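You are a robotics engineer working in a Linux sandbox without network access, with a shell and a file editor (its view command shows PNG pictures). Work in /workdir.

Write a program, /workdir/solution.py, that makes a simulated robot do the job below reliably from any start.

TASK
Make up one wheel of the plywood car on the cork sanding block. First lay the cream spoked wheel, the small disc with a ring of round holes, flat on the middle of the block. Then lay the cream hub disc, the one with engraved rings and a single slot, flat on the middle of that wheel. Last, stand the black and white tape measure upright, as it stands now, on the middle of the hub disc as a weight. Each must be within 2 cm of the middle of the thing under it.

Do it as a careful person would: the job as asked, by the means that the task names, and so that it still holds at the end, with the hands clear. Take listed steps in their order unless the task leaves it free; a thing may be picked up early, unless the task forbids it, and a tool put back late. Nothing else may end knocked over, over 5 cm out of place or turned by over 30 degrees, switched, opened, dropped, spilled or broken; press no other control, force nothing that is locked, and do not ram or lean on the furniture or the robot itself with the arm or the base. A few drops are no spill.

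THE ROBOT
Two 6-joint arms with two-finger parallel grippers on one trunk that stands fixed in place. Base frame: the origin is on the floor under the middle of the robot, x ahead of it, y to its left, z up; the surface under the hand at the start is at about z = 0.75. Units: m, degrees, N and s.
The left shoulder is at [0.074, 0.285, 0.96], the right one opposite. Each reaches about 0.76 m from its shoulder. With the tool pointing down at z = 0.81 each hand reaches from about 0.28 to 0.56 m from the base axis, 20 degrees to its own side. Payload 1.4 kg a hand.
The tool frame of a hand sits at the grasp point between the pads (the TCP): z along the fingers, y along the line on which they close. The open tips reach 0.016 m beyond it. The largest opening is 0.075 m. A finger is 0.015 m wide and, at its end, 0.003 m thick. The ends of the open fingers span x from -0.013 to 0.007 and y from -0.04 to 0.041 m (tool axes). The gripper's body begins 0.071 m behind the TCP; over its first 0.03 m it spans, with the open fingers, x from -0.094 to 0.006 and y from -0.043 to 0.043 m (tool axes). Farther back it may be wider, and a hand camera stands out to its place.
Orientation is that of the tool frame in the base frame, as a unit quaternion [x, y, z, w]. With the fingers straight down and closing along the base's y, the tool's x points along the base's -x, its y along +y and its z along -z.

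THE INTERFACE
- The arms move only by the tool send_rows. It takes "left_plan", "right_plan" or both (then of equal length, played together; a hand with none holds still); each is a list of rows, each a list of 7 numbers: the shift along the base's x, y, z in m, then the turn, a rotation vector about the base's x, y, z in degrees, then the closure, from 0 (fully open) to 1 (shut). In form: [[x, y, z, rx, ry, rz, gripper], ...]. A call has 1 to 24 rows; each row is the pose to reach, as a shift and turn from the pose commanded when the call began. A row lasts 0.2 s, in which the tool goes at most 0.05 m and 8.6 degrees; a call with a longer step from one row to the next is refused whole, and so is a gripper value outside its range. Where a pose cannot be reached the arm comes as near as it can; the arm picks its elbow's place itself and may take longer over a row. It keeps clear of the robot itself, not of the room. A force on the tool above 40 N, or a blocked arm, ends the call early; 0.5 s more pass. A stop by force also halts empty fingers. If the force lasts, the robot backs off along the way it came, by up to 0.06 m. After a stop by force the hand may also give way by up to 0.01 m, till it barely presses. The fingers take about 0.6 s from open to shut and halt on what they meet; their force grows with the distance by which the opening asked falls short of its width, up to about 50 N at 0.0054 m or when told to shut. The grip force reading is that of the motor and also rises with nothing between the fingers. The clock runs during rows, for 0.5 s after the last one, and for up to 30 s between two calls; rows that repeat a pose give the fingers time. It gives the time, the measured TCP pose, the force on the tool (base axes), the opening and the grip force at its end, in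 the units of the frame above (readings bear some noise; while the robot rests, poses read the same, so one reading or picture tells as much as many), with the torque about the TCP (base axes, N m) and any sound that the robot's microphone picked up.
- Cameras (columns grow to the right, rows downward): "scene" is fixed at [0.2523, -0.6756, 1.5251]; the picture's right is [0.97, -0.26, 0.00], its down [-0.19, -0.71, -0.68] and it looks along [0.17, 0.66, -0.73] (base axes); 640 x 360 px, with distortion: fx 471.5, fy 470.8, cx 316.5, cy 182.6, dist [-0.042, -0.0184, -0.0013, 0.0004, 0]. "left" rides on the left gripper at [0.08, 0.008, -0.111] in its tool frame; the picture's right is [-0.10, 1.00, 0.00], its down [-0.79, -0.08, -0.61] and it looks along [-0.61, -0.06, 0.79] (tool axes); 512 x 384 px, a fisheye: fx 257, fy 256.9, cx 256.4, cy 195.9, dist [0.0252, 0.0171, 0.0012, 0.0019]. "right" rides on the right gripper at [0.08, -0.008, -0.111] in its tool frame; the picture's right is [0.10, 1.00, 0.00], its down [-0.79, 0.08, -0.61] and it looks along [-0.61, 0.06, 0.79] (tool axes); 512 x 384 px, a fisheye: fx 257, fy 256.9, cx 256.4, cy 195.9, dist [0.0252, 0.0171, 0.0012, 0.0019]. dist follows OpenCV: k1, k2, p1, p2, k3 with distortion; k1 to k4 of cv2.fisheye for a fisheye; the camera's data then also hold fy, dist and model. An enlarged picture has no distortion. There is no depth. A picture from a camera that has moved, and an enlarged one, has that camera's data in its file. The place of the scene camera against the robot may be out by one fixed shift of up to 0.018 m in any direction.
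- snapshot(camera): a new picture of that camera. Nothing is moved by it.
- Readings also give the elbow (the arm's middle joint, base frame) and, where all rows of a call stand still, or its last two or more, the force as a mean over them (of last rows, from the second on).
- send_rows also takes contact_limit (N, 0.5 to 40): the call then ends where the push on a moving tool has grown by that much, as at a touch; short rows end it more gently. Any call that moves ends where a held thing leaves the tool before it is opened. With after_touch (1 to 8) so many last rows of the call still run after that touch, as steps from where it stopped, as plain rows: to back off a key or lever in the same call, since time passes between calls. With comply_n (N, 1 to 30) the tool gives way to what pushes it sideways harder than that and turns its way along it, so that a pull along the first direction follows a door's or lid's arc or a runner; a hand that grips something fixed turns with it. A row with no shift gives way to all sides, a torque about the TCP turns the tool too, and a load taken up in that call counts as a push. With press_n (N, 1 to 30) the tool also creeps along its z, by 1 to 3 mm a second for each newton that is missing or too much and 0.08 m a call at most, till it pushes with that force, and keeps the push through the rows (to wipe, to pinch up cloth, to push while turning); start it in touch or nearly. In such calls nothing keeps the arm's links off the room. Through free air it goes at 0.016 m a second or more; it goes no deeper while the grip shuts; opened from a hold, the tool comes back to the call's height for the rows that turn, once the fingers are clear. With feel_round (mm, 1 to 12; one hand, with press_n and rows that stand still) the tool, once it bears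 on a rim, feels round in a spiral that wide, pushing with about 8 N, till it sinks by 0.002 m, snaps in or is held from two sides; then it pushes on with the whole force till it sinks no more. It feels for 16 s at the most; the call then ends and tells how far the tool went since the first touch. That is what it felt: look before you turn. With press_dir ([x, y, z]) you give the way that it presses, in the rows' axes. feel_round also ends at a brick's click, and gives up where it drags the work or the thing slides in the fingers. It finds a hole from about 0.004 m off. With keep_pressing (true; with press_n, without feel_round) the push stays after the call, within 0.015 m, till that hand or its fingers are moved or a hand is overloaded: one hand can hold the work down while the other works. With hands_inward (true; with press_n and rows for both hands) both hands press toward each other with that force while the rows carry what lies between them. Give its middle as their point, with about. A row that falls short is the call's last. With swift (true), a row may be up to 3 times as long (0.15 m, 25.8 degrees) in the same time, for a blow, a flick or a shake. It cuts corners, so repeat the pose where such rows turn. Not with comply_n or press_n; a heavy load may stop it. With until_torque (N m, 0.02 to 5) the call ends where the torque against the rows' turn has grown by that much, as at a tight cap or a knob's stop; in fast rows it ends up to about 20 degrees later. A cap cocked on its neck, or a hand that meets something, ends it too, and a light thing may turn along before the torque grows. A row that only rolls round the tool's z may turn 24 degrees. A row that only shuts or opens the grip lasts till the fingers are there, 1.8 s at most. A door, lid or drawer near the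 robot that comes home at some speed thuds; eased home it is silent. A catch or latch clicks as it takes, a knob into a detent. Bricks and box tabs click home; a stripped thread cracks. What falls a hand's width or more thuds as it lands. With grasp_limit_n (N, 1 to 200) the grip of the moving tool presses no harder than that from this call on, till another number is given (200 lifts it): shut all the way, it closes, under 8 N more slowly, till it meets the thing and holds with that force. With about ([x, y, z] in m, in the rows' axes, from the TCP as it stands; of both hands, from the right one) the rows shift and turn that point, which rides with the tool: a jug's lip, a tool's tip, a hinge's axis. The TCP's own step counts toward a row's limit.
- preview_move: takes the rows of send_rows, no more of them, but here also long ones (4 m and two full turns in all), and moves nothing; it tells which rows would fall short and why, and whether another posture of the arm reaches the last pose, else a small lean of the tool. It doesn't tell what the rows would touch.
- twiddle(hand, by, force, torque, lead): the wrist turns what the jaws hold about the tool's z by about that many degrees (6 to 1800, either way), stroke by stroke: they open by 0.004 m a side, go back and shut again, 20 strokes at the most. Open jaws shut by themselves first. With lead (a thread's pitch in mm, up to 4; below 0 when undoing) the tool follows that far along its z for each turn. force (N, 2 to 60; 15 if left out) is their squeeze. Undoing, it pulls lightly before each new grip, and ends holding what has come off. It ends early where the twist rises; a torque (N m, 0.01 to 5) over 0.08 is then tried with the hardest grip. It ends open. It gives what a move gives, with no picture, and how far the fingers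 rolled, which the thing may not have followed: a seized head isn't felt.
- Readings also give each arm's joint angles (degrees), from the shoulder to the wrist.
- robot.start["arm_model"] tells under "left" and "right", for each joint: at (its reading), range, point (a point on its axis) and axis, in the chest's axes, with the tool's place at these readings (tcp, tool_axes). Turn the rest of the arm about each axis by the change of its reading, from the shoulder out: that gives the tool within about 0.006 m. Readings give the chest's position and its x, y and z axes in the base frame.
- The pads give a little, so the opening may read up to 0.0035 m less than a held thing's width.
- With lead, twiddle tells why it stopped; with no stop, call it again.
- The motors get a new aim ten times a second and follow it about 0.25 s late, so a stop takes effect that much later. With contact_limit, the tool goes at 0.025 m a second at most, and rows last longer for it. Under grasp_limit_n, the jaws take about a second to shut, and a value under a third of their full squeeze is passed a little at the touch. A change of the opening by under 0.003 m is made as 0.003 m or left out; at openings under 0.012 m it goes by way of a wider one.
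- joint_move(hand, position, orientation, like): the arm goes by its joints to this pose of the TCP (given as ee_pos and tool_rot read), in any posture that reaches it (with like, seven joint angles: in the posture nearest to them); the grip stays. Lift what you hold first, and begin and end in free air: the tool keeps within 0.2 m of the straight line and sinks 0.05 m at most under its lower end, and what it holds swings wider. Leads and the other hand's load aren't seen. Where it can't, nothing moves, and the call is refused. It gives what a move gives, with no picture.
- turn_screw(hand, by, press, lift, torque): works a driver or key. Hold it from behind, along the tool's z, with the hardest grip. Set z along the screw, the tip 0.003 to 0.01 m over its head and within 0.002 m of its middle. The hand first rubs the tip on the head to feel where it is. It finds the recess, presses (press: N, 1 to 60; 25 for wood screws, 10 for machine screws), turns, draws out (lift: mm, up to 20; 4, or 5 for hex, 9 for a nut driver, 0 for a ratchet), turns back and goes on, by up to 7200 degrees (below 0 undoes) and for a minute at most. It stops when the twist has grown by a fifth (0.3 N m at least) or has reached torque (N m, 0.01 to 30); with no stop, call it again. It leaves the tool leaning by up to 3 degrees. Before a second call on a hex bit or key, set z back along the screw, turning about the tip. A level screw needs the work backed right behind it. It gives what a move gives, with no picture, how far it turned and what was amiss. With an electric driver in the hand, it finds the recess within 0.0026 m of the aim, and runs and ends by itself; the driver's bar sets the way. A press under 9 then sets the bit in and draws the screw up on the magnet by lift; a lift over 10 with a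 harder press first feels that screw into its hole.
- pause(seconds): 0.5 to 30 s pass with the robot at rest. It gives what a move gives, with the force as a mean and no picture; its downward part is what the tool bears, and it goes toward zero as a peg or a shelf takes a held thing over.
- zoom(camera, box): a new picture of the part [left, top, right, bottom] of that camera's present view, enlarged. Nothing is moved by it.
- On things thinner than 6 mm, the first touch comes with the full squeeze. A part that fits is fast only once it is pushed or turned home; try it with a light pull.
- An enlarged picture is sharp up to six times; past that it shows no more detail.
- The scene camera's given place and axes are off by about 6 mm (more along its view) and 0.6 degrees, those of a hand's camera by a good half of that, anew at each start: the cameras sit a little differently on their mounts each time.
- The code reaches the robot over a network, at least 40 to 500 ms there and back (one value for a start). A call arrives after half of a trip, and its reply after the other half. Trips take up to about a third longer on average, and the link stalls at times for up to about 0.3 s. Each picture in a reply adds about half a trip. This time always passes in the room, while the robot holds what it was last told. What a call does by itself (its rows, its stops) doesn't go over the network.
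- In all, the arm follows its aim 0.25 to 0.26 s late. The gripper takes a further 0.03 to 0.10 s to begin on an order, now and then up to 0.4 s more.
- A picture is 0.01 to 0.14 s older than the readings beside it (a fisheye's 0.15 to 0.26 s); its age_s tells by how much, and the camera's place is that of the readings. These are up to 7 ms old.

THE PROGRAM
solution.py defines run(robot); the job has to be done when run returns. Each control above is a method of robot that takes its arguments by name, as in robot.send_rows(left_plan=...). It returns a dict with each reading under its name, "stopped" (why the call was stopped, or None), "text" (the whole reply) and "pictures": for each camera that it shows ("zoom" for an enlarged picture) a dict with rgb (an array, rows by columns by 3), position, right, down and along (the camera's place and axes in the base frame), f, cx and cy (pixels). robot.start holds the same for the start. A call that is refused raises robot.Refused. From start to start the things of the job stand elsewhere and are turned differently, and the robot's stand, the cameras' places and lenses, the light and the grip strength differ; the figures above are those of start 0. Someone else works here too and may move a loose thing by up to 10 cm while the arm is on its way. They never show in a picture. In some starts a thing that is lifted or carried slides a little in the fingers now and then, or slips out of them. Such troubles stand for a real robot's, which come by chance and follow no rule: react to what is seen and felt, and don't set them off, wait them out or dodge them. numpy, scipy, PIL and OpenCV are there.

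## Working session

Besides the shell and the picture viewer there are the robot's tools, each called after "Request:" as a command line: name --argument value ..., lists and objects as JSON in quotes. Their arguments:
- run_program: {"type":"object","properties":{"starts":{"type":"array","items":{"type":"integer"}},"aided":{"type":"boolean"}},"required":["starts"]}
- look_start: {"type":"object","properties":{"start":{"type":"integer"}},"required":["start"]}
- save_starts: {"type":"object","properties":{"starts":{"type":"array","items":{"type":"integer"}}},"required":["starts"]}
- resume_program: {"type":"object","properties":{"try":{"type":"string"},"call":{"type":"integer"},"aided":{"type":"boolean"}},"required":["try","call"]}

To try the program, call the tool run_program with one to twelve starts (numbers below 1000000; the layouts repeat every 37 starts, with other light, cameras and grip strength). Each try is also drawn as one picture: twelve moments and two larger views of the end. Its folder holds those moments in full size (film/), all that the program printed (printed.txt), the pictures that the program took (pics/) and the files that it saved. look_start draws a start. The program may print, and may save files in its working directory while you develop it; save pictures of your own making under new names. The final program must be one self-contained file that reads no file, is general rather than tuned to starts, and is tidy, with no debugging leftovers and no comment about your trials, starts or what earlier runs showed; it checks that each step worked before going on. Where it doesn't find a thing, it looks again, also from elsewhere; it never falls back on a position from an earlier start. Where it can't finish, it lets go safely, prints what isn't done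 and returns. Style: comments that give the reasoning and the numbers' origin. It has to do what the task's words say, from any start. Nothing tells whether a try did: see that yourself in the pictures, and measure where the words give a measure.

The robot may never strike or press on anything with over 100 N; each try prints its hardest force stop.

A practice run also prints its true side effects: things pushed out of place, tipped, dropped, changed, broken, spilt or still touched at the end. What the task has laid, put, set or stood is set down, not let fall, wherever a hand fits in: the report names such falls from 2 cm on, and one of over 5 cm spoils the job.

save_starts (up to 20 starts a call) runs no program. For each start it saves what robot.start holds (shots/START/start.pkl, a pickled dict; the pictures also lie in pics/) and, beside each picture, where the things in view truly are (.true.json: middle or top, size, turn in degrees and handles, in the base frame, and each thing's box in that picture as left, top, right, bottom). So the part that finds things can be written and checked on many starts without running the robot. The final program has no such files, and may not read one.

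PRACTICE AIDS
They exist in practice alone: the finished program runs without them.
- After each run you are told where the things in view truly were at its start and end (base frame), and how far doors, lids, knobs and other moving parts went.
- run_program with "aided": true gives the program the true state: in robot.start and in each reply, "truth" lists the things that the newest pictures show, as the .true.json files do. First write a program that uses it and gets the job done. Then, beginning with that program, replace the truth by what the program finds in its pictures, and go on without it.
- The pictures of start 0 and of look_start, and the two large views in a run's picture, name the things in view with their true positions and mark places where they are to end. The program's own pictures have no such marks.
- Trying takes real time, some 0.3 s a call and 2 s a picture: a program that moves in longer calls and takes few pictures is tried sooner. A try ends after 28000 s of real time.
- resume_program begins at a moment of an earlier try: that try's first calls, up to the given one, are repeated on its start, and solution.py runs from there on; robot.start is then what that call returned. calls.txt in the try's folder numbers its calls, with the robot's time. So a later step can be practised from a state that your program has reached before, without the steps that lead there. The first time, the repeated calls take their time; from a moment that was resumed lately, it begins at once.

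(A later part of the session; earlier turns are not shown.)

Request:
run_program --starts '[400,401,402,403,404,405,406,407,408,409,410,411]'

```text
start 400: the program ran to its end; ended at 235 s after 201 calls; force stops 0; side effects: none; picture: runs/028_start400/film.png
truly, at the start (base frame, m): spoked wheel middle [0.522, -0.254, 0.751], turned 147.0 degrees; sanding block middle [0.404, -0.013, 0.765], turned -83.0 degrees; hub disc middle [0.489, 0.016, 0.751], turned 121.0 degrees; tape measure middle [0.379, 0.222, 0.783], turned 0.0 degrees; side panel middle [0.585, 0.09, 0.807], turned 18.0 degrees; windscreen frame middle [0.585, 0.118, 0.789], turned 108.0 degrees; side panel middle [0.58, 0.106, 0.757], turned 18.0 degrees; steering wheel middle [0.588, 0.104, 0.771], turned 108.0 degrees; steering column middle [0.598, 0.106, 0.771], turned 18.0 degrees; bulkhead middle [0.608, 0.098, 0.78], turned 108.0 degrees; spent plywood sheet middle [0.57, 0.325, 0.751], turned 7.0 degrees; dashboard middle [0.566, 0.041, 0.751], turned -109.0 degrees; belly plate middle [0.622, 0.173, 0.751], turned -78.0 degrees; bonnet middle [0.628, 0.168, 0.76], turned -89.0 degrees; boot lid middle [0.629, 0.179, 0.757], turned -74.0 degrees; console rib middle [0.59, 0.04, 0.751], turned -99.0 degrees
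truly, at the end (base frame, m): spoked wheel middle [0.401, -0.016, 0.781], turned 160.0 degrees; sanding block middle [0.404, -0.013, 0.765], turned -83.0 degrees; hub disc middle [0.401, -0.016, 0.784], turned 126.0 degrees; tape measure middle [0.401, -0.015, 0.819], turned -1.0 degrees; instruction sheet middle [0.525, 0.515, 0.75], its own corners [[0.415, 0.581, 0.75], [0.426, 0.434, 0.751], [0.635, 0.448, 0.75], [0.625, 0.596, 0.75]], 100% lying open; display base middle [0.505, -0.605, 0.756], turned -90.0 degrees; rear bumper middle [0.579, -0.35, 0.751], turned -90.0 degrees; spent plywood sheet middle [0.57, 0.325, 0.751], turned 7.0 degrees; front bumper middle [0.609, -0.41, 0.751], turned -90.0 degrees; axle bar middle [0.58, -0.25, 0.751], turned -90.0 degrees; wing mirror middle [0.566, 0.189, 0.751], turned 40.0 degrees; nose panel middle [0.631, -0.25, 0.751], turned -90.0 degrees
Trouble: the tape measure is sliding out of the fingers
The spoked wheel is in its place on the sanding block.
The hub disc is in its place on the spoked wheel.
The tape measure is in its place on the hub disc.

start 401: the program ran to its end; ended at 206 s after 175 calls; force stops 0; side effects: none; picture: runs/028_start401/film.png
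truly, at the start (base frame, m): spoked wheel middle [0.37, -0.297, 0.751], turned -143.0 degrees; sanding block middle [0.389, -0.028, 0.765], turned -135.0 degrees; hub disc middle [0.491, -0.197, 0.751], turned -66.0 degrees; tape measure middle [0.449, 0.185, 0.783], turned 0.0 degrees; axle bar middle [0.58, -0.3, 0.751], turned -90.0 degrees; floor plate middle [0.597, -0.149, 0.754], turned -123.0 degrees; side panel middle [0.585, 0.04, 0.807], turned 18.0 degrees; rear bumper middle [0.579, -0.4, 0.751], turned -90.0 degrees; seat side middle [0.592, -0.126, 0.751], turned -68.0 degrees; nose panel middle [0.631, -0.3, 0.751], turned -90.0 degrees; windscreen frame middle [0.585, 0.068, 0.789], turned 108.0 degrees; side panel middle [0.58, 0.056, 0.757], turned 18.0 degrees; wing mirror middle [0.566, 0.139, 0.751], turned 40.0 degrees; steering wheel middle [0.588, 0.054, 0.771], turned 108.0 degrees; dashboard middle [0.566, -0.009, 0.751], turned -109.0 degrees; wing mirror middle [0.605, -0.09, 0.751], turned -116.0 degrees
truly, at the end (base frame, m): spoked wheel middle [0.39, -0.028, 0.781], turned -143.0 degrees; sanding block middle [0.389, -0.028, 0.765], turned -135.0 degrees; hub disc middle [0.391, -0.027, 0.784], turned -66.0 degrees; tape measure middle [0.39, -0.025, 0.819], turned 0.0 degrees; rear bumper middle [0.579, -0.4, 0.751], turned -90.0 degrees; display base middle [0.505, -0.655, 0.756], turned -90.0 degrees; axle bar middle [0.58, -0.3, 0.751], turned -90.0 degrees; spent plywood sheet middle [0.57, 0.275, 0.751], turned 7.0 degrees; front bumper middle [0.609, -0.46, 0.751], turned -90.0 degrees; nose panel middle [0.631, -0.3, 0.751], turned -90.0 degrees
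The spoked wheel is in its place on the sanding block.
The hub disc is in its place on the spoked wheel.
The tape measure is in its place on the hub disc.

start 402: the program ran to its end; ended at 222 s after 171 calls; force stops 0; side effects: none; picture: runs/028_start402/film.png
truly, at the start (base frame, m): spoked wheel middle [0.412, -0.184, 0.751], turned -165.0 degrees; sanding block middle [0.394, 0.013, 0.765], turned -87.0 degrees; hub disc middle [0.48, 0.019, 0.751], turned 53.0 degrees; tape measure middle [0.502, 0.231, 0.783], turned 0.0 degrees; side panel middle [0.585, 0.09, 0.807], turned 18.0 degrees; windscreen frame middle [0.585, 0.119, 0.789], turned 108.0 degrees; wing mirror middle [0.566, 0.189, 0.751], turned 40.0 degrees; side panel middle [0.58, 0.106, 0.757], turned 18.0 degrees; steering wheel middle [0.588, 0.105, 0.771], turned 108.0 degrees; dashboard middle [0.566, 0.041, 0.751], turned -109.0 degrees; bulkhead middle [0.608, 0.098, 0.78], turned 108.0 degrees; console rib middle [0.59, 0.04, 0.751], turned -99.0 degrees; display base middle [0.505, -0.605, 0.756], turned -90.0 degrees; spent plywood sheet middle [0.57, 0.325, 0.751], turned 7.0 degrees; belly plate middle [0.622, 0.173, 0.751], turned -78.0 degrees; bonnet middle [0.628, 0.168, 0.76], turned -89.0 degrees
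truly, at the end (base frame, m): spoked wheel middle [0.39, 0.016, 0.781], turned -165.0 degrees; sanding block middle [0.391, 0.015, 0.765], turned -87.0 degrees; hub disc middle [0.39, 0.015, 0.784], turned 58.0 degrees; tape measure middle [0.392, 0.015, 0.819], turned 1.0 degrees; instruction sheet middle [0.525, 0.515, 0.75], its own corners [[0.415, 0.581, 0.75], [0.425, 0.434, 0.751], [0.635, 0.449, 0.75], [0.625, 0.596, 0.75]], 100% lying open; display base middle [0.505, -0.605, 0.756], turned -90.0 degrees; rear bumper middle [0.579, -0.35, 0.751], turned -90.0 degrees; spent plywood sheet middle [0.57, 0.325, 0.751], turned 7.0 degrees; front bumper middle [0.61, -0.41, 0.751], turned -90.0 degrees; axle bar middle [0.58, -0.25, 0.751], turned -90.0 degrees; wing mirror middle [0.566, 0.189, 0.751], turned 40.0 degrees; nose panel middle [0.631, -0.25, 0.751], turned -90.0 degrees
The spoked wheel is in its place on the sanding block.
The hub disc is in its place on the spoked wheel.
The tape measure is in its place on the hub disc.

start 403: the program ran to its end; ended at 246 s after 187 calls; force stops 0; side effects: none; picture: runs/028_start403/film.png
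truly, at the start (base frame, m): spoked wheel middle [0.56, -0.156, 0.751], turned 177.0 degrees; sanding block middle [0.369, -0.062, 0.765], turned -49.0 degrees; hub disc middle [0.507, -0.118, 0.751], turned -26.0 degrees; tape measure middle [0.444, 0.039, 0.783], turned 0.0 degrees; axle bar middle [0.58, -0.25, 0.751], turned -90.0 degrees; side panel middle [0.585, 0.09, 0.807], turned 18.0 degrees; floor plate middle [0.597, -0.099, 0.754], turned -123.0 degrees; seat side middle [0.592, -0.076, 0.751], turned -68.0 degrees; windscreen frame middle [0.585, 0.118, 0.789], turned 108.0 degrees; dashboard middle [0.566, 0.041, 0.751], turned -109.0 degrees; steering wheel middle [0.588, 0.104, 0.771], turned 108.0 degrees; side panel middle [0.58, 0.106, 0.757], turned 18.0 degrees; rear bumper middle [0.579, -0.35, 0.751], turned -90.0 degrees; wing mirror middle [0.605, -0.04, 0.751], turned -116.0 degrees; nose panel middle [0.631, -0.25, 0.751], turned -90.0 degrees; bulkhead middle [0.608, 0.098, 0.78], turned 108.0 degrees
truly, at the end (base frame, m): spoked wheel middle [0.369, -0.066, 0.781], turned 177.0 degrees; sanding block middle [0.369, -0.062, 0.765], turned -49.0 degrees; tape measure middle [0.369, -0.066, 0.819], turned 0.0 degrees; instruction sheet middle [0.525, 0.515, 0.75], its own corners [[0.415, 0.581, 0.75], [0.426, 0.434, 0.751], [0.635, 0.448, 0.75], [0.625, 0.596, 0.75]], 100% lying open; display base middle [0.505, -0.605, 0.756], turned -90.0 degrees; rear bumper middle [0.579, -0.35, 0.751], turned -90.0 degrees; spent plywood sheet middle [0.57, 0.325, 0.751], turned 7.0 degrees; front bumper middle [0.609, -0.41, 0.751], turned -90.0 degrees; axle bar middle [0.58, -0.25, 0.751], turned -90.0 degrees; wing mirror middle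 [0.566, 0.189, 0.751], turned 40.0 degrees; nose panel middle [0.631, -0.25, 0.751], turned -90.0 degrees
The spoked wheel is in its place on the sanding block.
The hub disc is in its place on the spoked wheel.
The tape measure is in its place on the hub disc.

start 404: the program ran to its end; ended at 255 s after 224 calls; force stops 0; side effects: none; picture: runs/028_start404/film.png
truly, at the start (base frame, m): spoked wheel middle [0.437, -0.096, 0.751], turned -43.0 degrees; sanding block middle [0.388, 0.003, 0.765], turned 158.0 degrees; hub disc middle [0.529, -0.033, 0.751], turned -138.0 degrees; tape measure middle [0.423, 0.182, 0.783], turned 0.0 degrees; side panel middle [0.585, 0.09, 0.807], turned 18.0 degrees; seat side middle [0.592, -0.076, 0.751], turned -68.0 degrees; floor plate middle [0.597, -0.099, 0.754], turned -123.0 degrees; windscreen frame middle [0.585, 0.118, 0.789], turned 108.0 degrees; dashboard middle [0.566, 0.041, 0.751], turned -109.0 degrees; axle bar middle [0.58, -0.25, 0.751], turned -90.0 degrees; side panel middle [0.58, 0.106, 0.757], turned 18.0 degrees; wing mirror middle [0.605, -0.04, 0.751], turned -116.0 degrees; steering column middle [0.598, 0.106, 0.771], turned 18.0 degrees; bulkhead middle [0.608, 0.098, 0.78], turned 108.0 degrees; console rib middle [0.59, 0.04, 0.751], turned -99.0 degrees; spent plywood sheet middle [0.57, 0.325, 0.751], turned 7.0 degrees
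truly, at the end (base frame, m): sanding block middle [0.451, -0.001, 0.765], turned 157.0 degrees; hub disc middle [0.449, -0.003, 0.784], turned -139.0 degrees; tape measure middle [0.447, 0.0, 0.819], turned 0.0 degrees; instruction sheet middle [0.525, 0.515, 0.75], its own corners [[0.415, 0.581, 0.75], [0.426, 0.434, 0.751], [0.635, 0.448, 0.75], [0.625, 0.596, 0.75]], 100% lying open; display base middle [0.505, -0.605, 0.756], turned -90.0 degrees; rear bumper middle [0.579, -0.35, 0.751], turned -90.0 degrees; spent plywood sheet middle [0.57, 0.325, 0.751], turned 7.0 degrees; front bumper middle [0.609, -0.41, 0.751], turned -90.0 degrees; axle bar middle [0.58, -0.25, 0.751], turned -90.0 degrees; wing mirror middle [0.566, 0.189, 0.751], turned 40.0 degrees; nose panel middle [0.631, -0.25, 0.751], turned -90.0 degrees
Trouble: the sanding block has been moved
Trouble: the left arm stopped in row 7 (left hand): the held thing left the tool; the commanded pose is now the measured one
The spoked wheel is in its place on the sanding block.
The hub disc is in its place on the spoked wheel.
The tape measure is in its place on the hub disc.

start 405: the program ran to its end; ended at 304 s after 182 calls; force stops 0; side effects: none; picture: runs/028_start405/film.png
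truly, at the start (base frame, m): spoked wheel middle [0.5, 0.039, 0.751], turned -8.0 degrees; sanding block middle [0.368, -0.025, 0.765], turned -120.0 degrees; hub disc middle [0.504, 0.072, 0.751], turned -180.0 degrees; tape measure middle [0.366, 0.24, 0.783], turned 0.0 degrees; side panel middle [0.585, 0.14, 0.807], turned 18.0 degrees; windscreen frame middle [0.585, 0.168, 0.789], turned 108.0 degrees; side panel middle [0.58, 0.156, 0.757], turned 18.0 degrees; steering wheel middle [0.588, 0.154, 0.771], turned 108.0 degrees; dashboard middle [0.566, 0.091, 0.751], turned -109.0 degrees; bulkhead middle [0.608, 0.148, 0.78], turned 108.0 degrees; console rib middle [0.59, 0.09, 0.751], turned -99.0 degrees; belly plate middle [0.622, 0.223, 0.751], turned -78.0 degrees; bonnet middle [0.628, 0.218, 0.76], turned -89.0 degrees; boot lid middle [0.629, 0.229, 0.757], turned -74.0 degrees; spent plywood sheet middle [0.57, 0.375, 0.751], turned 7.0 degrees; axle bar middle [0.624, 0.048, 0.751], turned -102.0 degrees
truly, at the end (base frame, m): spoked wheel middle [0.366, -0.025, 0.781], turned 12.0 degrees; sanding block middle [0.368, -0.025, 0.765], turned -120.0 degrees; hub disc middle [0.364, -0.025, 0.784], turned -180.0 degrees; tape measure middle [0.364, -0.026, 0.819], turned 0.0 degrees; display base middle [0.505, -0.555, 0.756], turned -90.0 degrees; instruction sheet middle [0.525, 0.565, 0.75], its own corners [[0.415, 0.631, 0.75], [0.426, 0.484, 0.751], [0.635, 0.498, 0.75], [0.625, 0.646, 0.75]], 100% lying open; spent plywood sheet middle [0.57, 0.375, 0.751], turned 7.0 degrees; rear bumper middle [0.579, -0.3, 0.751], turned -90.0 degrees; front bumper middle [0.609, -0.36, 0.751], turned -90.0 degrees; wing mirror middle [0.566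, 0.239, 0.751], turned 40.0 degrees; axle bar middle [0.58, -0.2, 0.751], turned -90.0 degrees; windscreen frame middle [0.585, 0.168, 0.789], turned 108.0 degrees; side panel middle [0.585, 0.14, 0.807], turned 18.0 degrees; side panel middle [0.58, 0.156, 0.757], turned 18.0 degrees; belly plate middle [0.622, 0.223, 0.751], turned -78.0 degrees; boot lid middle [0.629, 0.229, 0.757], turned -74.0 degrees
The spoked wheel is in its place on the sanding block.
The hub disc is in its place on the spoked wheel.
The tape measure is in its place on the hub disc.

start 406: the program ran to its end; ended at 240 s after 165 calls; force stops 0; side effects: none; picture: runs/028_start406/film.png
truly, at the start (base frame, m): spoked wheel middle [0.372, -0.261, 0.751], turned -81.0 degrees; sanding block middle [0.37, -0.074, 0.765], turned 54.0 degrees; hub disc middle [0.465, -0.022, 0.751], turned 39.0 degrees; tape measure middle [0.383, 0.103, 0.783], turned 0.0 degrees; side panel middle [0.585, 0.09, 0.807], turned 18.0 degrees; dashboard middle [0.566, 0.041, 0.751], turned -109.0 degrees; windscreen frame middle [0.585, 0.118, 0.789], turned 108.0 degrees; side panel middle [0.58, 0.106, 0.757], turned 18.0 degrees; steering wheel middle [0.588, 0.104, 0.771], turned 108.0 degrees; wing mirror middle [0.566, 0.189, 0.751], turned 40.0 degrees; console rib middle [0.59, 0.04, 0.751], turned -99.0 degrees; bulkhead middle [0.608, 0.098, 0.78], turned 108.0 degrees; axle bar middle [0.58, -0.25, 0.751], turned -90.0 degrees; seat side middle [0.592, -0.076, 0.751], turned -68.0 degrees; belly plate middle [0.622, 0.173, 0.751], turned -78.0 degrees; axle bar middle [0.624, -0.002, 0.751], turned -102.0 degrees
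truly, at the end (base frame, m): spoked wheel middle [0.372, -0.075, 0.781], turned -80.0 degrees; sanding block middle [0.37, -0.074, 0.765], turned 54.0 degrees; hub disc middle [0.37, -0.076, 0.784], turned 84.0 degrees; tape measure middle [0.37, -0.076, 0.819], turned 0.0 degrees; instruction sheet middle [0.525, 0.515, 0.75], its own corners [[0.415, 0.581, 0.75], [0.426, 0.434, 0.751], [0.635, 0.448, 0.75], [0.625, 0.596, 0.75]], 100% lying open; display base middle [0.505, -0.605, 0.756], turned -90.0 degrees; rear bumper middle [0.579, -0.35, 0.751], turned -90.0 degrees; spent plywood sheet middle [0.57, 0.325, 0.751], turned 7.0 degrees; front bumper middle [0.609, -0.41, 0.751], turned -90.0 degrees; axle bar middle [0.58, -0.25, 0.751], turned -90.0 degrees; wing mirror middle [0.566, 0.189, 0.751], turned 40.0 degrees; nose panel middle [0.631, -0.25, 0.751], turned -90.0 degrees
The spoked wheel is in its place on the sanding block.
The hub disc is in its place on the spoked wheel.
The tape measure is in its place on the hub disc.

start 407: the program ran to its end; ended at 220 s after 164 calls; force stops 0; side effects: none; picture: runs/028_start407/film.png
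truly, at the start (base frame, m): spoked wheel middle [0.54, -0.309, 0.751], turned 173.0 degrees; sanding block middle [0.428, -0.167, 0.765], turned -4.0 degrees; hub disc middle [0.488, -0.092, 0.751], turned 38.0 degrees; tape measure middle [0.489, 0.024, 0.783], turned 0.0 degrees; display base middle [0.555, -0.655, 0.756], turned -90.0 degrees; side panel middle [0.635, 0.04, 0.807], turned 18.0 degrees; dashboard middle [0.616, -0.009, 0.751], turned -109.0 degrees; windscreen frame middle [0.635, 0.068, 0.789], turned 108.0 degrees; side panel middle [0.63, 0.056, 0.757], turned 18.0 degrees; steering wheel middle [0.638, 0.054, 0.771], turned 108.0 degrees; console rib middle [0.64, -0.01, 0.751], turned -99.0 degrees; bulkhead middle [0.658, 0.048, 0.78], turned 108.0 degrees
truly, at the end (base frame, m): spoked wheel middle [0.428, -0.169, 0.781], turned 173.0 degrees; sanding block middle [0.428, -0.167, 0.765], turned -4.0 degrees; hub disc middle [0.427, -0.168, 0.784], turned 38.0 degrees; tape measure middle [0.424, -0.169, 0.819], turned 0.0 degrees; instruction sheet middle [0.575, 0.465, 0.75], its own corners [[0.465, 0.531, 0.75], [0.476, 0.384, 0.751], [0.685, 0.398, 0.75], [0.675, 0.546, 0.75]], 100% lying open; rear bumper middle [0.629, -0.4, 0.751], turned -90.0 degrees; display base middle [0.555, -0.655, 0.756], turned -90.0 degrees; axle bar middle [0.63, -0.3, 0.751], turned -90.0 degrees; spent plywood sheet middle [0.62, 0.275, 0.751], turned 7.0 degrees; front bumper middle [0.659, -0.46, 0.751], turned -90.0 degrees
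The spoked wheel is in its place on the sanding block.
The hub disc is in its place on the spoked wheel.
The tape measure is in its place on the hub disc.

start 408: the program ran to its end; ended at 204 s after 184 calls; force stops 0; side effects: none; picture: runs/028_start408/film.png
truly, at the start (base frame, m): spoked wheel middle [0.427, -0.158, 0.751], turned -141.0 degrees; sanding block middle [0.366, -0.044, 0.765], turned -167.0 degrees; hub disc middle [0.496, -0.055, 0.751], turned -172.0 degrees; tape measure middle [0.368, 0.058, 0.783], turned 0.0 degrees; seat side middle [0.592, -0.126, 0.751], turned -68.0 degrees; floor plate middle [0.597, -0.149, 0.754], turned -123.0 degrees; wing mirror middle [0.605, -0.09, 0.751], turned -116.0 degrees; dashboard middle [0.566, -0.009, 0.751], turned -109.0 degrees; axle bar middle [0.58, -0.3, 0.751], turned -90.0 degrees; side panel middle [0.585, 0.04, 0.807], turned 18.0 degrees; console rib middle [0.59, -0.01, 0.751], turned -99.0 degrees; windscreen frame middle [0.585, 0.068, 0.789], turned 108.0 degrees; wing mirror middle [0.566, 0.139, 0.751], turned 40.0 degrees; side panel middle [0.58, 0.056, 0.757], turned 18.0 degrees; steering wheel middle [0.588, 0.054, 0.771], turned 108.0 degrees; axle bar middle [0.624, -0.052, 0.751], turned -102.0 degrees
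truly, at the end (base frame, m): spoked wheel middle [0.366, -0.044, 0.781], turned -140.0 degrees; sanding block middle [0.366, -0.044, 0.765], turned -167.0 degrees; hub disc middle [0.365, -0.045, 0.784], turned -170.0 degrees; tape measure middle [0.364, -0.044, 0.819], turned 0.0 degrees; rear bumper middle [0.579, -0.4, 0.751], turned -90.0 degrees; display base middle [0.505, -0.655, 0.756], turned -90.0 degrees; axle bar middle [0.58, -0.3, 0.751], turned -90.0 degrees; spent plywood sheet middle [0.57, 0.275, 0.751], turned 7.0 degrees; front bumper middle [0.609, -0.46, 0.751], turned -90.0 degrees; nose panel middle [0.631, -0.3, 0.751], turned -90.0 degrees
The spoked wheel is in its place on the sanding block.
The hub disc is in its place on the spoked wheel.
The tape measure is in its place on the hub disc.

start 409: the program ran to its end; ended at 629 s after 616 calls; force stops 0; side effects: wheel doesn't lie flat; picture: runs/028_start409/film.png
truly, at the start (base frame, m): spoked wheel middle [0.554, -0.076, 0.751], turned -92.0 degrees; sanding block middle [0.403, -0.003, 0.765], turned 106.0 degrees; hub disc middle [0.483, 0.017, 0.751], turned 109.0 degrees; tape measure middle [0.428, 0.107, 0.783], turned 0.0 degrees; display base middle [0.505, -0.555, 0.756], turned -90.0 degrees; side panel middle [0.585, 0.14, 0.807], turned 18.0 degrees; dashboard middle [0.566, 0.091, 0.751], turned -109.0 degrees; windscreen frame middle [0.585, 0.169, 0.789], turned 108.0 degrees; side panel middle [0.58, 0.156, 0.757], turned 18.0 degrees; steering wheel middle [0.588, 0.155, 0.771], turned 108.0 degrees; console rib middle [0.59, 0.09, 0.751], turned -99.0 degrees; bulkhead middle [0.608, 0.148, 0.78], turned 108.0 degrees; wing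 mirror middle [0.566, 0.239, 0.751], turned 40.0 degrees; rear bumper middle [0.579, -0.3, 0.751], turned -90.0 degrees; seat side middle [0.592, -0.026, 0.751], turned -68.0 degrees; front bumper middle [0.61, -0.36, 0.751], turned -90.0 degrees
truly, at the end (base frame, m): spoked wheel middle [0.587, -0.055, 0.756], turned -78.0 degrees; sanding block middle [0.313, 0.039, 0.765], turned 107.0 degrees; hub disc middle [0.483, 0.017, 0.751], turned 109.0 degrees; tape measure middle [0.428, 0.107, 0.783], turned 0.0 degrees; display base middle [0.505, -0.555, 0.756], turned -90.0 degrees; instruction sheet middle [0.525, 0.565, 0.75], its own corners [[0.415, 0.631, 0.75], [0.425, 0.484, 0.751], [0.635, 0.499, 0.75], [0.625, 0.646, 0.75]], 100% lying open; spent plywood sheet middle [0.57, 0.375, 0.751], turned 7.0 degrees; rear bumper middle [0.579, -0.3, 0.751], turned -90.0 degrees; wing mirror middle [0.566, 0.239, 0.751], turned 40.0 degrees; front bumper middle [0.61, -0.36, 0.751], turned -90.0 degrees; axle bar middle [0.58, -0.2, 0.751], turned -90.0 degrees; windscreen frame middle [0.585, 0.169, 0.789], turned 108.0 degrees; side panel middle [0.585, 0.14, 0.807], turned 18.0 degrees; side panel middle [0.58, 0.156, 0.757], turned 18.0 degrees; belly plate middle [0.622, 0.223, 0.751], turned -78.0 degrees
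Trouble: the right arm stopped in row 8 (right hand): the held thing left the tool; the commanded pose is now the measured one
Trouble: the spoked wheel is no longer where it was
Trouble: no camera shows the spoked wheel
Trouble: the spoked wheel is no longer where it was
Trouble: no camera shows the spoked wheel
Trouble: no camera shows the spoked wheel
Trouble: no camera shows the spoked wheel
Trouble: no camera shows the spoked wheel
The spoked wheel is NOT in its place on the sanding block.
The hub disc is NOT in its place on the spoked wheel.
The tape measure is NOT in its place on the hub disc.

start 410: the program ran to its end; ended at 273 s after 231 calls; force stops 0; side effects: none; picture: runs/028_start410/film.png
truly, at the start (base frame, m): spoked wheel middle [0.527, -0.075, 0.751], turned 174.0 degrees; sanding block middle [0.43, -0.107, 0.765], turned 22.0 degrees; hub disc middle [0.564, -0.051, 0.751], turned 23.0 degrees; tape measure middle [0.554, 0.155, 0.783], turned 0.0 degrees; seat side middle [0.642, -0.126, 0.751], turned -68.0 degrees; floor plate middle [0.647, -0.149, 0.754], turned -123.0 degrees; axle bar middle [0.63, -0.3, 0.751], turned -90.0 degrees; wing mirror middle [0.655, -0.09, 0.751], turned -116.0 degrees; dashboard middle [0.616, -0.009, 0.751], turned -109.0 degrees; console rib middle [0.64, -0.01, 0.751], turned -99.0 degrees; side panel middle [0.635, 0.04, 0.807], turned 18.0 degrees; wing mirror middle [0.616, 0.139, 0.751], turned 40.0 degrees; nose panel middle [0.681, -0.3, 0.751], turned -90.0 degrees; axle bar middle [0.674, -0.052, 0.751], turned -102.0 degrees; windscreen frame middle [0.635, 0.068, 0.789], turned 108.0 degrees; cross brace middle [0.699, -0.109, 0.753], turned -105.0 degrees
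truly, at the end (base frame, m): spoked wheel middle [0.434, -0.108, 0.781], turned 168.0 degrees; sanding block middle [0.434, -0.106, 0.765], turned 22.0 degrees; hub disc middle [0.435, -0.11, 0.784], turned 21.0 degrees; tape measure middle [0.437, -0.11, 0.819], turned -1.0 degrees; rear bumper middle [0.629, -0.4, 0.751], turned -90.0 degrees; display base middle [0.555, -0.655, 0.756], turned -90.0 degrees; axle bar middle [0.63, -0.3, 0.751], turned -90.0 degrees; spent plywood sheet middle [0.62, 0.275, 0.751], turned 7.0 degrees; front bumper middle [0.659, -0.46, 0.751], turned -90.0 degrees
The spoked wheel is in its place on the sanding block.
The hub disc is in its place on the spoked wheel.
The tape measure is in its place on the hub disc.

start 411: the program ran to its end; ended at 253 s after 163 calls; force stops 0; side effects: none; picture: runs/028_start411/film.png
truly, at the start (base frame, m): spoked wheel middle [0.386, -0.152, 0.751], turned -30.0 degrees; sanding block middle [0.383, -0.037, 0.765], turned 37.0 degrees; hub disc middle [0.481, -0.012, 0.751], turned 34.0 degrees; tape measure middle [0.398, 0.055, 0.783], turned 0.0 degrees; side panel middle [0.585, 0.09, 0.807], turned 18.0 degrees; windscreen frame middle [0.585, 0.118, 0.789], turned 108.0 degrees; steering wheel middle [0.588, 0.104, 0.771], turned 108.0 degrees; side panel middle [0.58, 0.106, 0.757], turned 18.0 degrees; dashboard middle [0.566, 0.041, 0.751], turned -109.0 degrees; wing mirror middle [0.566, 0.189, 0.751], turned 40.0 degrees; bulkhead middle [0.608, 0.098, 0.78], turned 108.0 degrees; console rib middle [0.59, 0.04, 0.751], turned -99.0 degrees; axle bar middle [0.58, -0.25, 0.751], turned -90.0 degrees; belly plate middle [0.622, 0.173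, 0.751], turned -78.0 degrees; bonnet middle [0.628, 0.168, 0.76], turned -89.0 degrees; boot lid middle [0.629, 0.179, 0.757], turned -74.0 degrees
truly, at the end (base frame, m): spoked wheel middle [0.382, -0.037, 0.781], turned -30.0 degrees; sanding block middle [0.383, -0.036, 0.765], turned 37.0 degrees; hub disc middle [0.381, -0.04, 0.784], turned 33.0 degrees; tape measure middle [0.381, -0.039, 0.819], turned 0.0 degrees; instruction sheet middle [0.525, 0.515, 0.75], its own corners [[0.415, 0.581, 0.75], [0.426, 0.434, 0.751], [0.635, 0.448, 0.75], [0.625, 0.596, 0.75]], 100% lying open; display base middle [0.505, -0.605, 0.756], turned -90.0 degrees; rear bumper middle [0.579, -0.35, 0.751], turned -90.0 degrees; spent plywood sheet middle [0.57, 0.325, 0.751], turned 7.0 degrees; front bumper middle [0.609, -0.41, 0.751], turned -90.0 degrees; axle bar middle [0.58, -0.25, 0.751], turned -90.0 degrees; wing mirror middle [0.566, 0.189, 0.751], turned 40.0 degrees
The spoked wheel is in its place on the sanding block.
The hub disc is in its place on the spoked wheel.
The tape measure is in its place on the hub disc.
```

View /workdir/runs/028_start409/film.png

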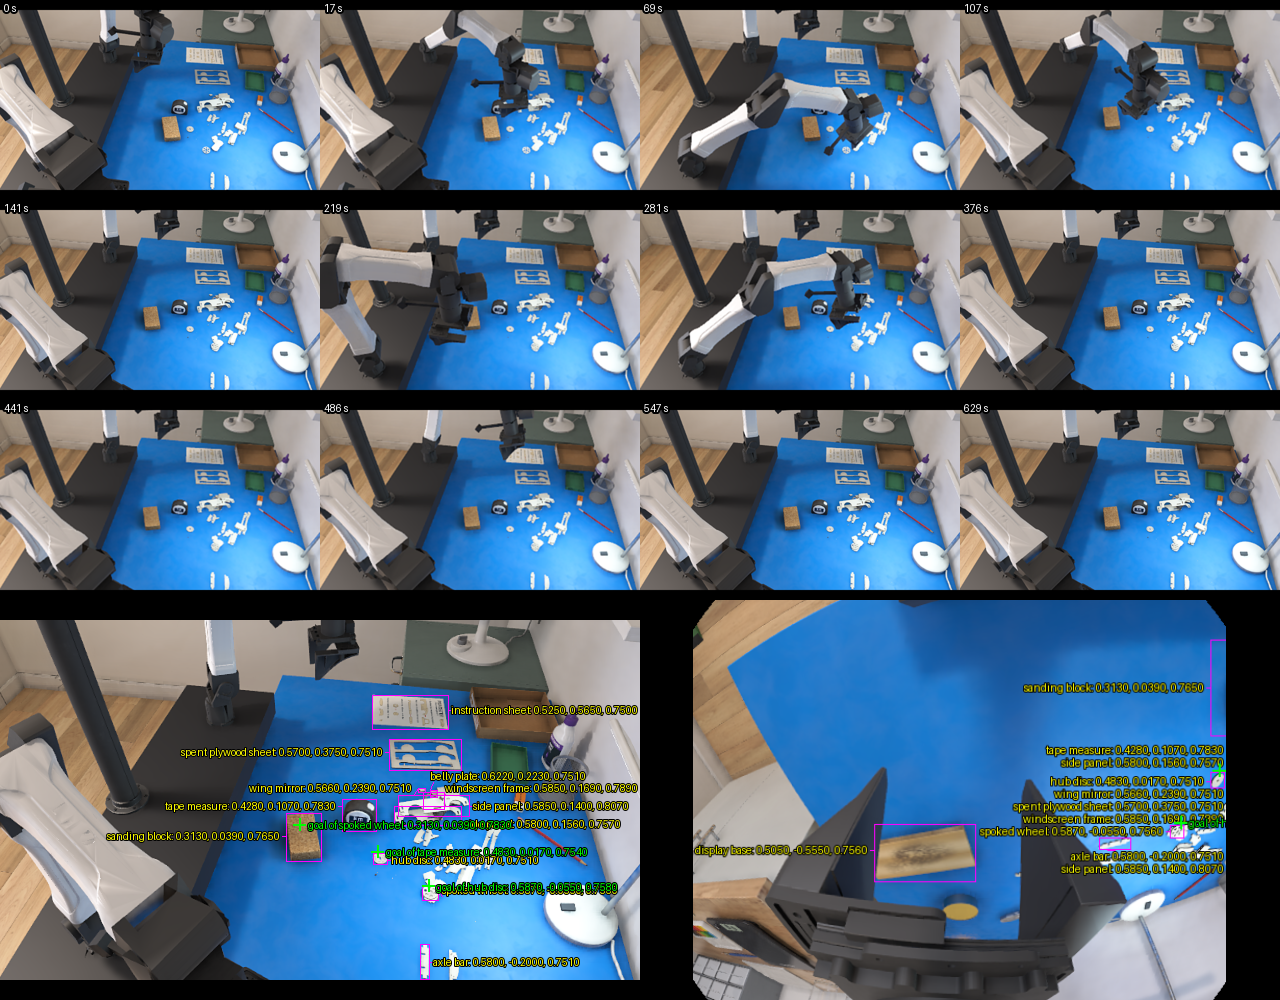

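```bash
cd /workdir && ls runs/028_start409 runs/028_start409/pics | head -70; sed -n 55,110p runs/028_start409/calls.txt | cut -c1-200 | paste - - - -
```

```text
runs/028_start409:
calls.txt
film
film.png
pics
printed.txt
solution.py

runs/028_start409/pics:
000_left.json
000_left.png
000_right.json
000_right.png
000_scene.json
000_scene.png
001_scene.json
001_scene.png
002_scene.json
002_scene.png
003_zoom.json
003_zoom.png
004_zoom.json
004_zoom.png
005_scene.json
005_scene.png
006_zoom.json
006_zoom.png
007_scene.json
007_scene.png
009_zoom.json
009_zoom.png
013_left.json
013_left.png
014_zoom.json
014_zoom.png
018_left.json
018_left.png
019_zoom.json
019_zoom.png
024_left.json
024_left.png
025_zoom.json
025_zoom.png
030_zoom.json
030_zoom.png
034_right.json
034_right.png
035_zoom.json
035_zoom.png
039_right.json
039_right.png
040_zoom.json
040_zoom.png
041_zoom.json
041_zoom.png
046_right.json
046_right.png
047_zoom.json
047_zoom.png
051_right.json
051_right.png
052_zoom.json
052_zoom.png
053_zoom.json
053_zoom.png
054_zoom.json
054_zoom.png
055_zoom.json
055_zoom.png
056_zoom.json
55 69.1 s send_rows	56 70.2 s pause	57 70.3 s snapshot	58 70.9 s zoom
59 72.8 s send_rows	60 73.9 s send_rows	61 74.9 s send_rows	62 76.0 s send_rows
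63 77.0 s send_rows	64 78.1 s send_rows	65 79.1 s send_rows	66 80.7 s send_rows
67 82.0 s send_rows	68 83.1 s pause	69 83.3 s zoom	70 86.1 s send_rows
71 88.7 s send_rows	72 88.8 s zoom	73 92.2 s send_rows	74 93.9 s send_rows
75 95.9 s send_rows	76 101.0 s send_rows	77 105.6 s send_rows	78 106.8 s pause
79 106.9 s snapshot	80 107.4 s zoom	81 107.7 s zoom	82 107.9 s zoom
83 108.2 s zoom	84 111.0 s send_rows	85 112.1 s pause	86 112.2 s snapshot
87 112.7 s zoom	88 112.9 s zoom	89 113.2 s zoom	90 113.5 s zoom
91 113.7 s zoom	92 116.3 s send_rows	93 117.4 s pause	94 117.6 s snapshot
95 118.1 s zoom	96 118.3 s zoom	97 118.7 s zoom	98 118.9 s zoom
99 121.7 s send_rows	100 122.8 s pause	101 123.0 s snapshot	102 123.5 s zoom
103 123.7 s zoom	104 124.0 s zoom	105 124.2 s zoom	106 128.8 s send_rows
107 129.9 s pause	108 130.1 s snapshot	109 130.5 s zoom	110 130.7 s zoom
```

```bash
cd /workdir && python - <<'EOF'
import cv2, glob, numpy as np
d='runs/028_start409/pics/'
fs=[f for n in (51,58,69,72,79,80,81,82,83,86,87,88,89,90,91,94,95,96,97,98,101,102,103,104) for f in glob.glob(d+'%03d_*.png'%n)]
ims=[]
for f in fs:
    im=cv2.resize(cv2.imread(f),(270,270),interpolation=cv2.INTER_AREA); cv2.putText(im,f.split('/')[-1][:-4],(3,15),0,0.5,(0,255,255),1); ims.append(im)
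while len(ims)%6: ims.append(ims[0]*0)
cv2.imwrite('tmp/m.png',np.vstack([np.hstack(ims[i:i+6]) for i in range(0,len(ims),6)]))
EOF
```

```text
(no output)
```

View /workdir/tmp/m.png

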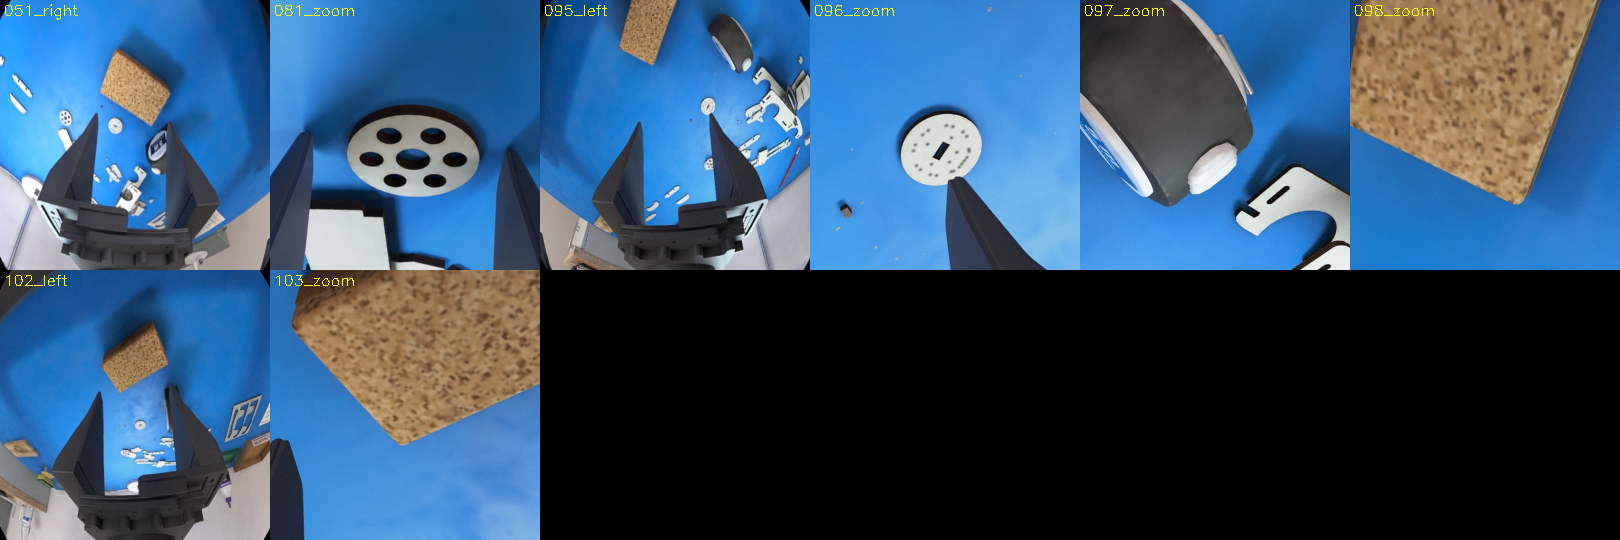

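```bash
cd /workdir && cat > tmp/mont.py <<'EOF'
import cv2, glob, numpy as np, sys
d=f'runs/{sys.argv[1]}/pics/'; lo,hi=int(sys.argv[2]),int(sys.argv[3]); S=int(sys.argv[4]) if len(sys.argv)>4 else 200; C=1600//S
fs=[f for f in sorted(glob.glob(d+'*.png')) if lo<=int(f.split('/')[-1][:3])<=hi]
ims=[]
for f in fs:
    im=cv2.resize(cv2.imread(f),(S,S),interpolation=cv2.INTER_AREA); cv2.putText(im,f.split('/')[-1][:-4],(3,15),0,0.5,(0,255,255),1); ims.append(im)
while len(ims)%C: ims.append(ims[0]*0)
cv2.imwrite('tmp/m.png',np.vstack([np.hstack(ims[i:i+C]) for i in range(0,len(ims),C)]))
EOF
python tmp/mont.py 028_start409 75 150
```

```text
(no output)
```

View /workdir/tmp/m.png

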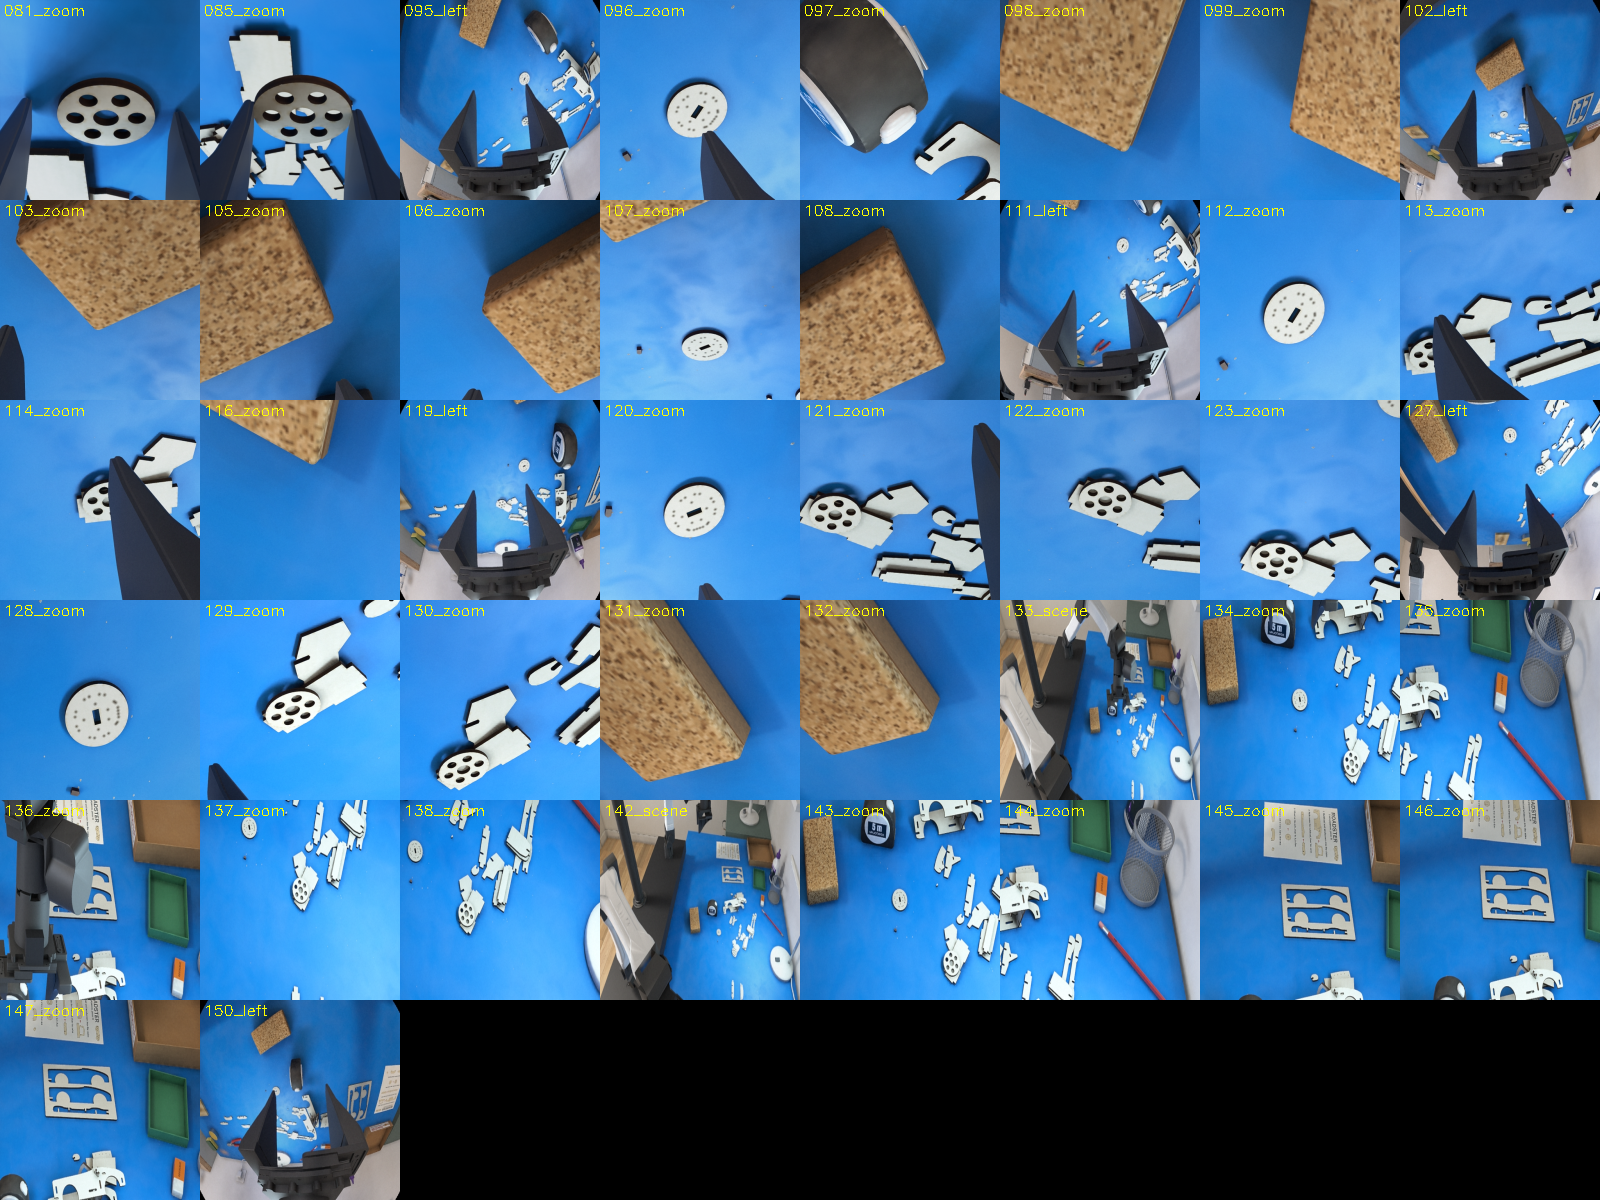

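```bash
cd /workdir && cat > tmp/landing.py <<'EOF'
import pickle, glob, re, numpy as np
np.set_printoptions(precision=0, suppress=True, linewidth=200)
for d in sorted(glob.glob('runs/02[0-3]_*')+glob.glob('runs/01[0-7]_*')):
    try: txt=open(d+'/out.txt').read()
    except: continue
    if 'DROP' in txt or 'INJECT' in txt.upper(): continue
    if 'left the tool' not in txt and 'slipped' not in txt: continue
    log=pickle.load(open(d+'/log.pkl','rb'))
    for side in ('left','right'):
        prev=None
        for i,(n,k,r) in enumerate(log):
            if n!='send_rows' or side+'_plan' not in k: continue
            w=r[side+'_gripper_width']; shut=k[side+'_plan'][-1][6]>0.99
            if shut and prev is not None and 0.028<prev<0.0308 and (w<0.025 or 'left the tool' in (r['stopped'] or '')):
                p=np.array(r[side+'_ee_pos'])*1000
                m=[x for x in re.findall(r'\[(\d+)\] STEP ([a-z ]+) arm',txt) if int(x[0])<i]
                name=m[-1][1] if m else '?'
                t=next((t for _,_,r2 in log[i+1:] for t in r2.get('truth') or [] if t['name']==name),None)
                if t: print(d[5:],name[:5],p,np.array(t['centre'])*1000,t['tilt'],'dist',round(np.hypot(*(np.array(t['centre'][:2])*1000-p[:2]))))
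                prev=None
            else: prev=w if shut else None
EOF
python tmp/landing.py
```

```text
013_start19 spoke [ 405. -104.  834.] [461. -99. 751.] 0 dist 56
014_start21 hub d [423. -20. 818.] [408.   0. 784.] 9 dist 25
014_start21 spoke [251.  37. 785.] [421. -11. 781.] 0 dist 176
016_start109 hub d [409. -35. 816.] [422. -31. 751.] 0 dist 14
017_start144 hub d [ 508. -124.  812.] [ 505. -119.  751.] 0 dist 6
020_start156 spoke [410.  78. 812.] [438.  94. 751.] 0 dist 32
020_start156 hub d [322.  36. 814.] [362.   6. 781.] 0 dist 50
021_start207 spoke [ 384. -116.  814.] [405. -92. 781.] 0 dist 32
021_start207 spoke [ 364. -131.  811.] [ 372. -118.  781.] 0 dist 15
021_start209 spoke [411. -12. 817.] [396. -17. 781.] 0 dist 16
022_start215 hub d [486.  14. 811.] [485.  18. 751.] 0 dist 4
022_start217 spoke [ 396. -131.  814.] [ 407. -174.  751.] 0 dist 45
022_start219 spoke [ 440. -101.  812.] [436. -98. 751.] 0 dist 5
022_start220 spoke [363. -29. 807.] [385. -25. 781.] 0 dist 23
022_start220 spoke [371. -31. 814.] [367. -37. 781.] 0 dist 7
022_start220 spoke [368. -21. 811.] [381. -36. 781.] 0 dist 20
022_start221 spoke [ 401. -120.  813.] [ 398. -145.  751.] 0 dist 25
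023_start226 spoke [389. -55. 816.] [ 501. -216.  751.] 180 dist 196
023_start228 hub d [444.  31. 814.] [438.  57. 751.] 180 dist 26
023_start229 spoke [ 413. -210.  811.] [ 458. -228.  751.] 0 dist 48
023_start229 spoke [ 343. -216.  812.] [ 345. -219.  751.] 0 dist 3
023_start230 spoke [418.  72. 810.] [434.  55. 751.] 180 dist 24
023_start232 spoke [ 393. -172.  812.] [ 404. -221.  751.] 0 dist 50
```

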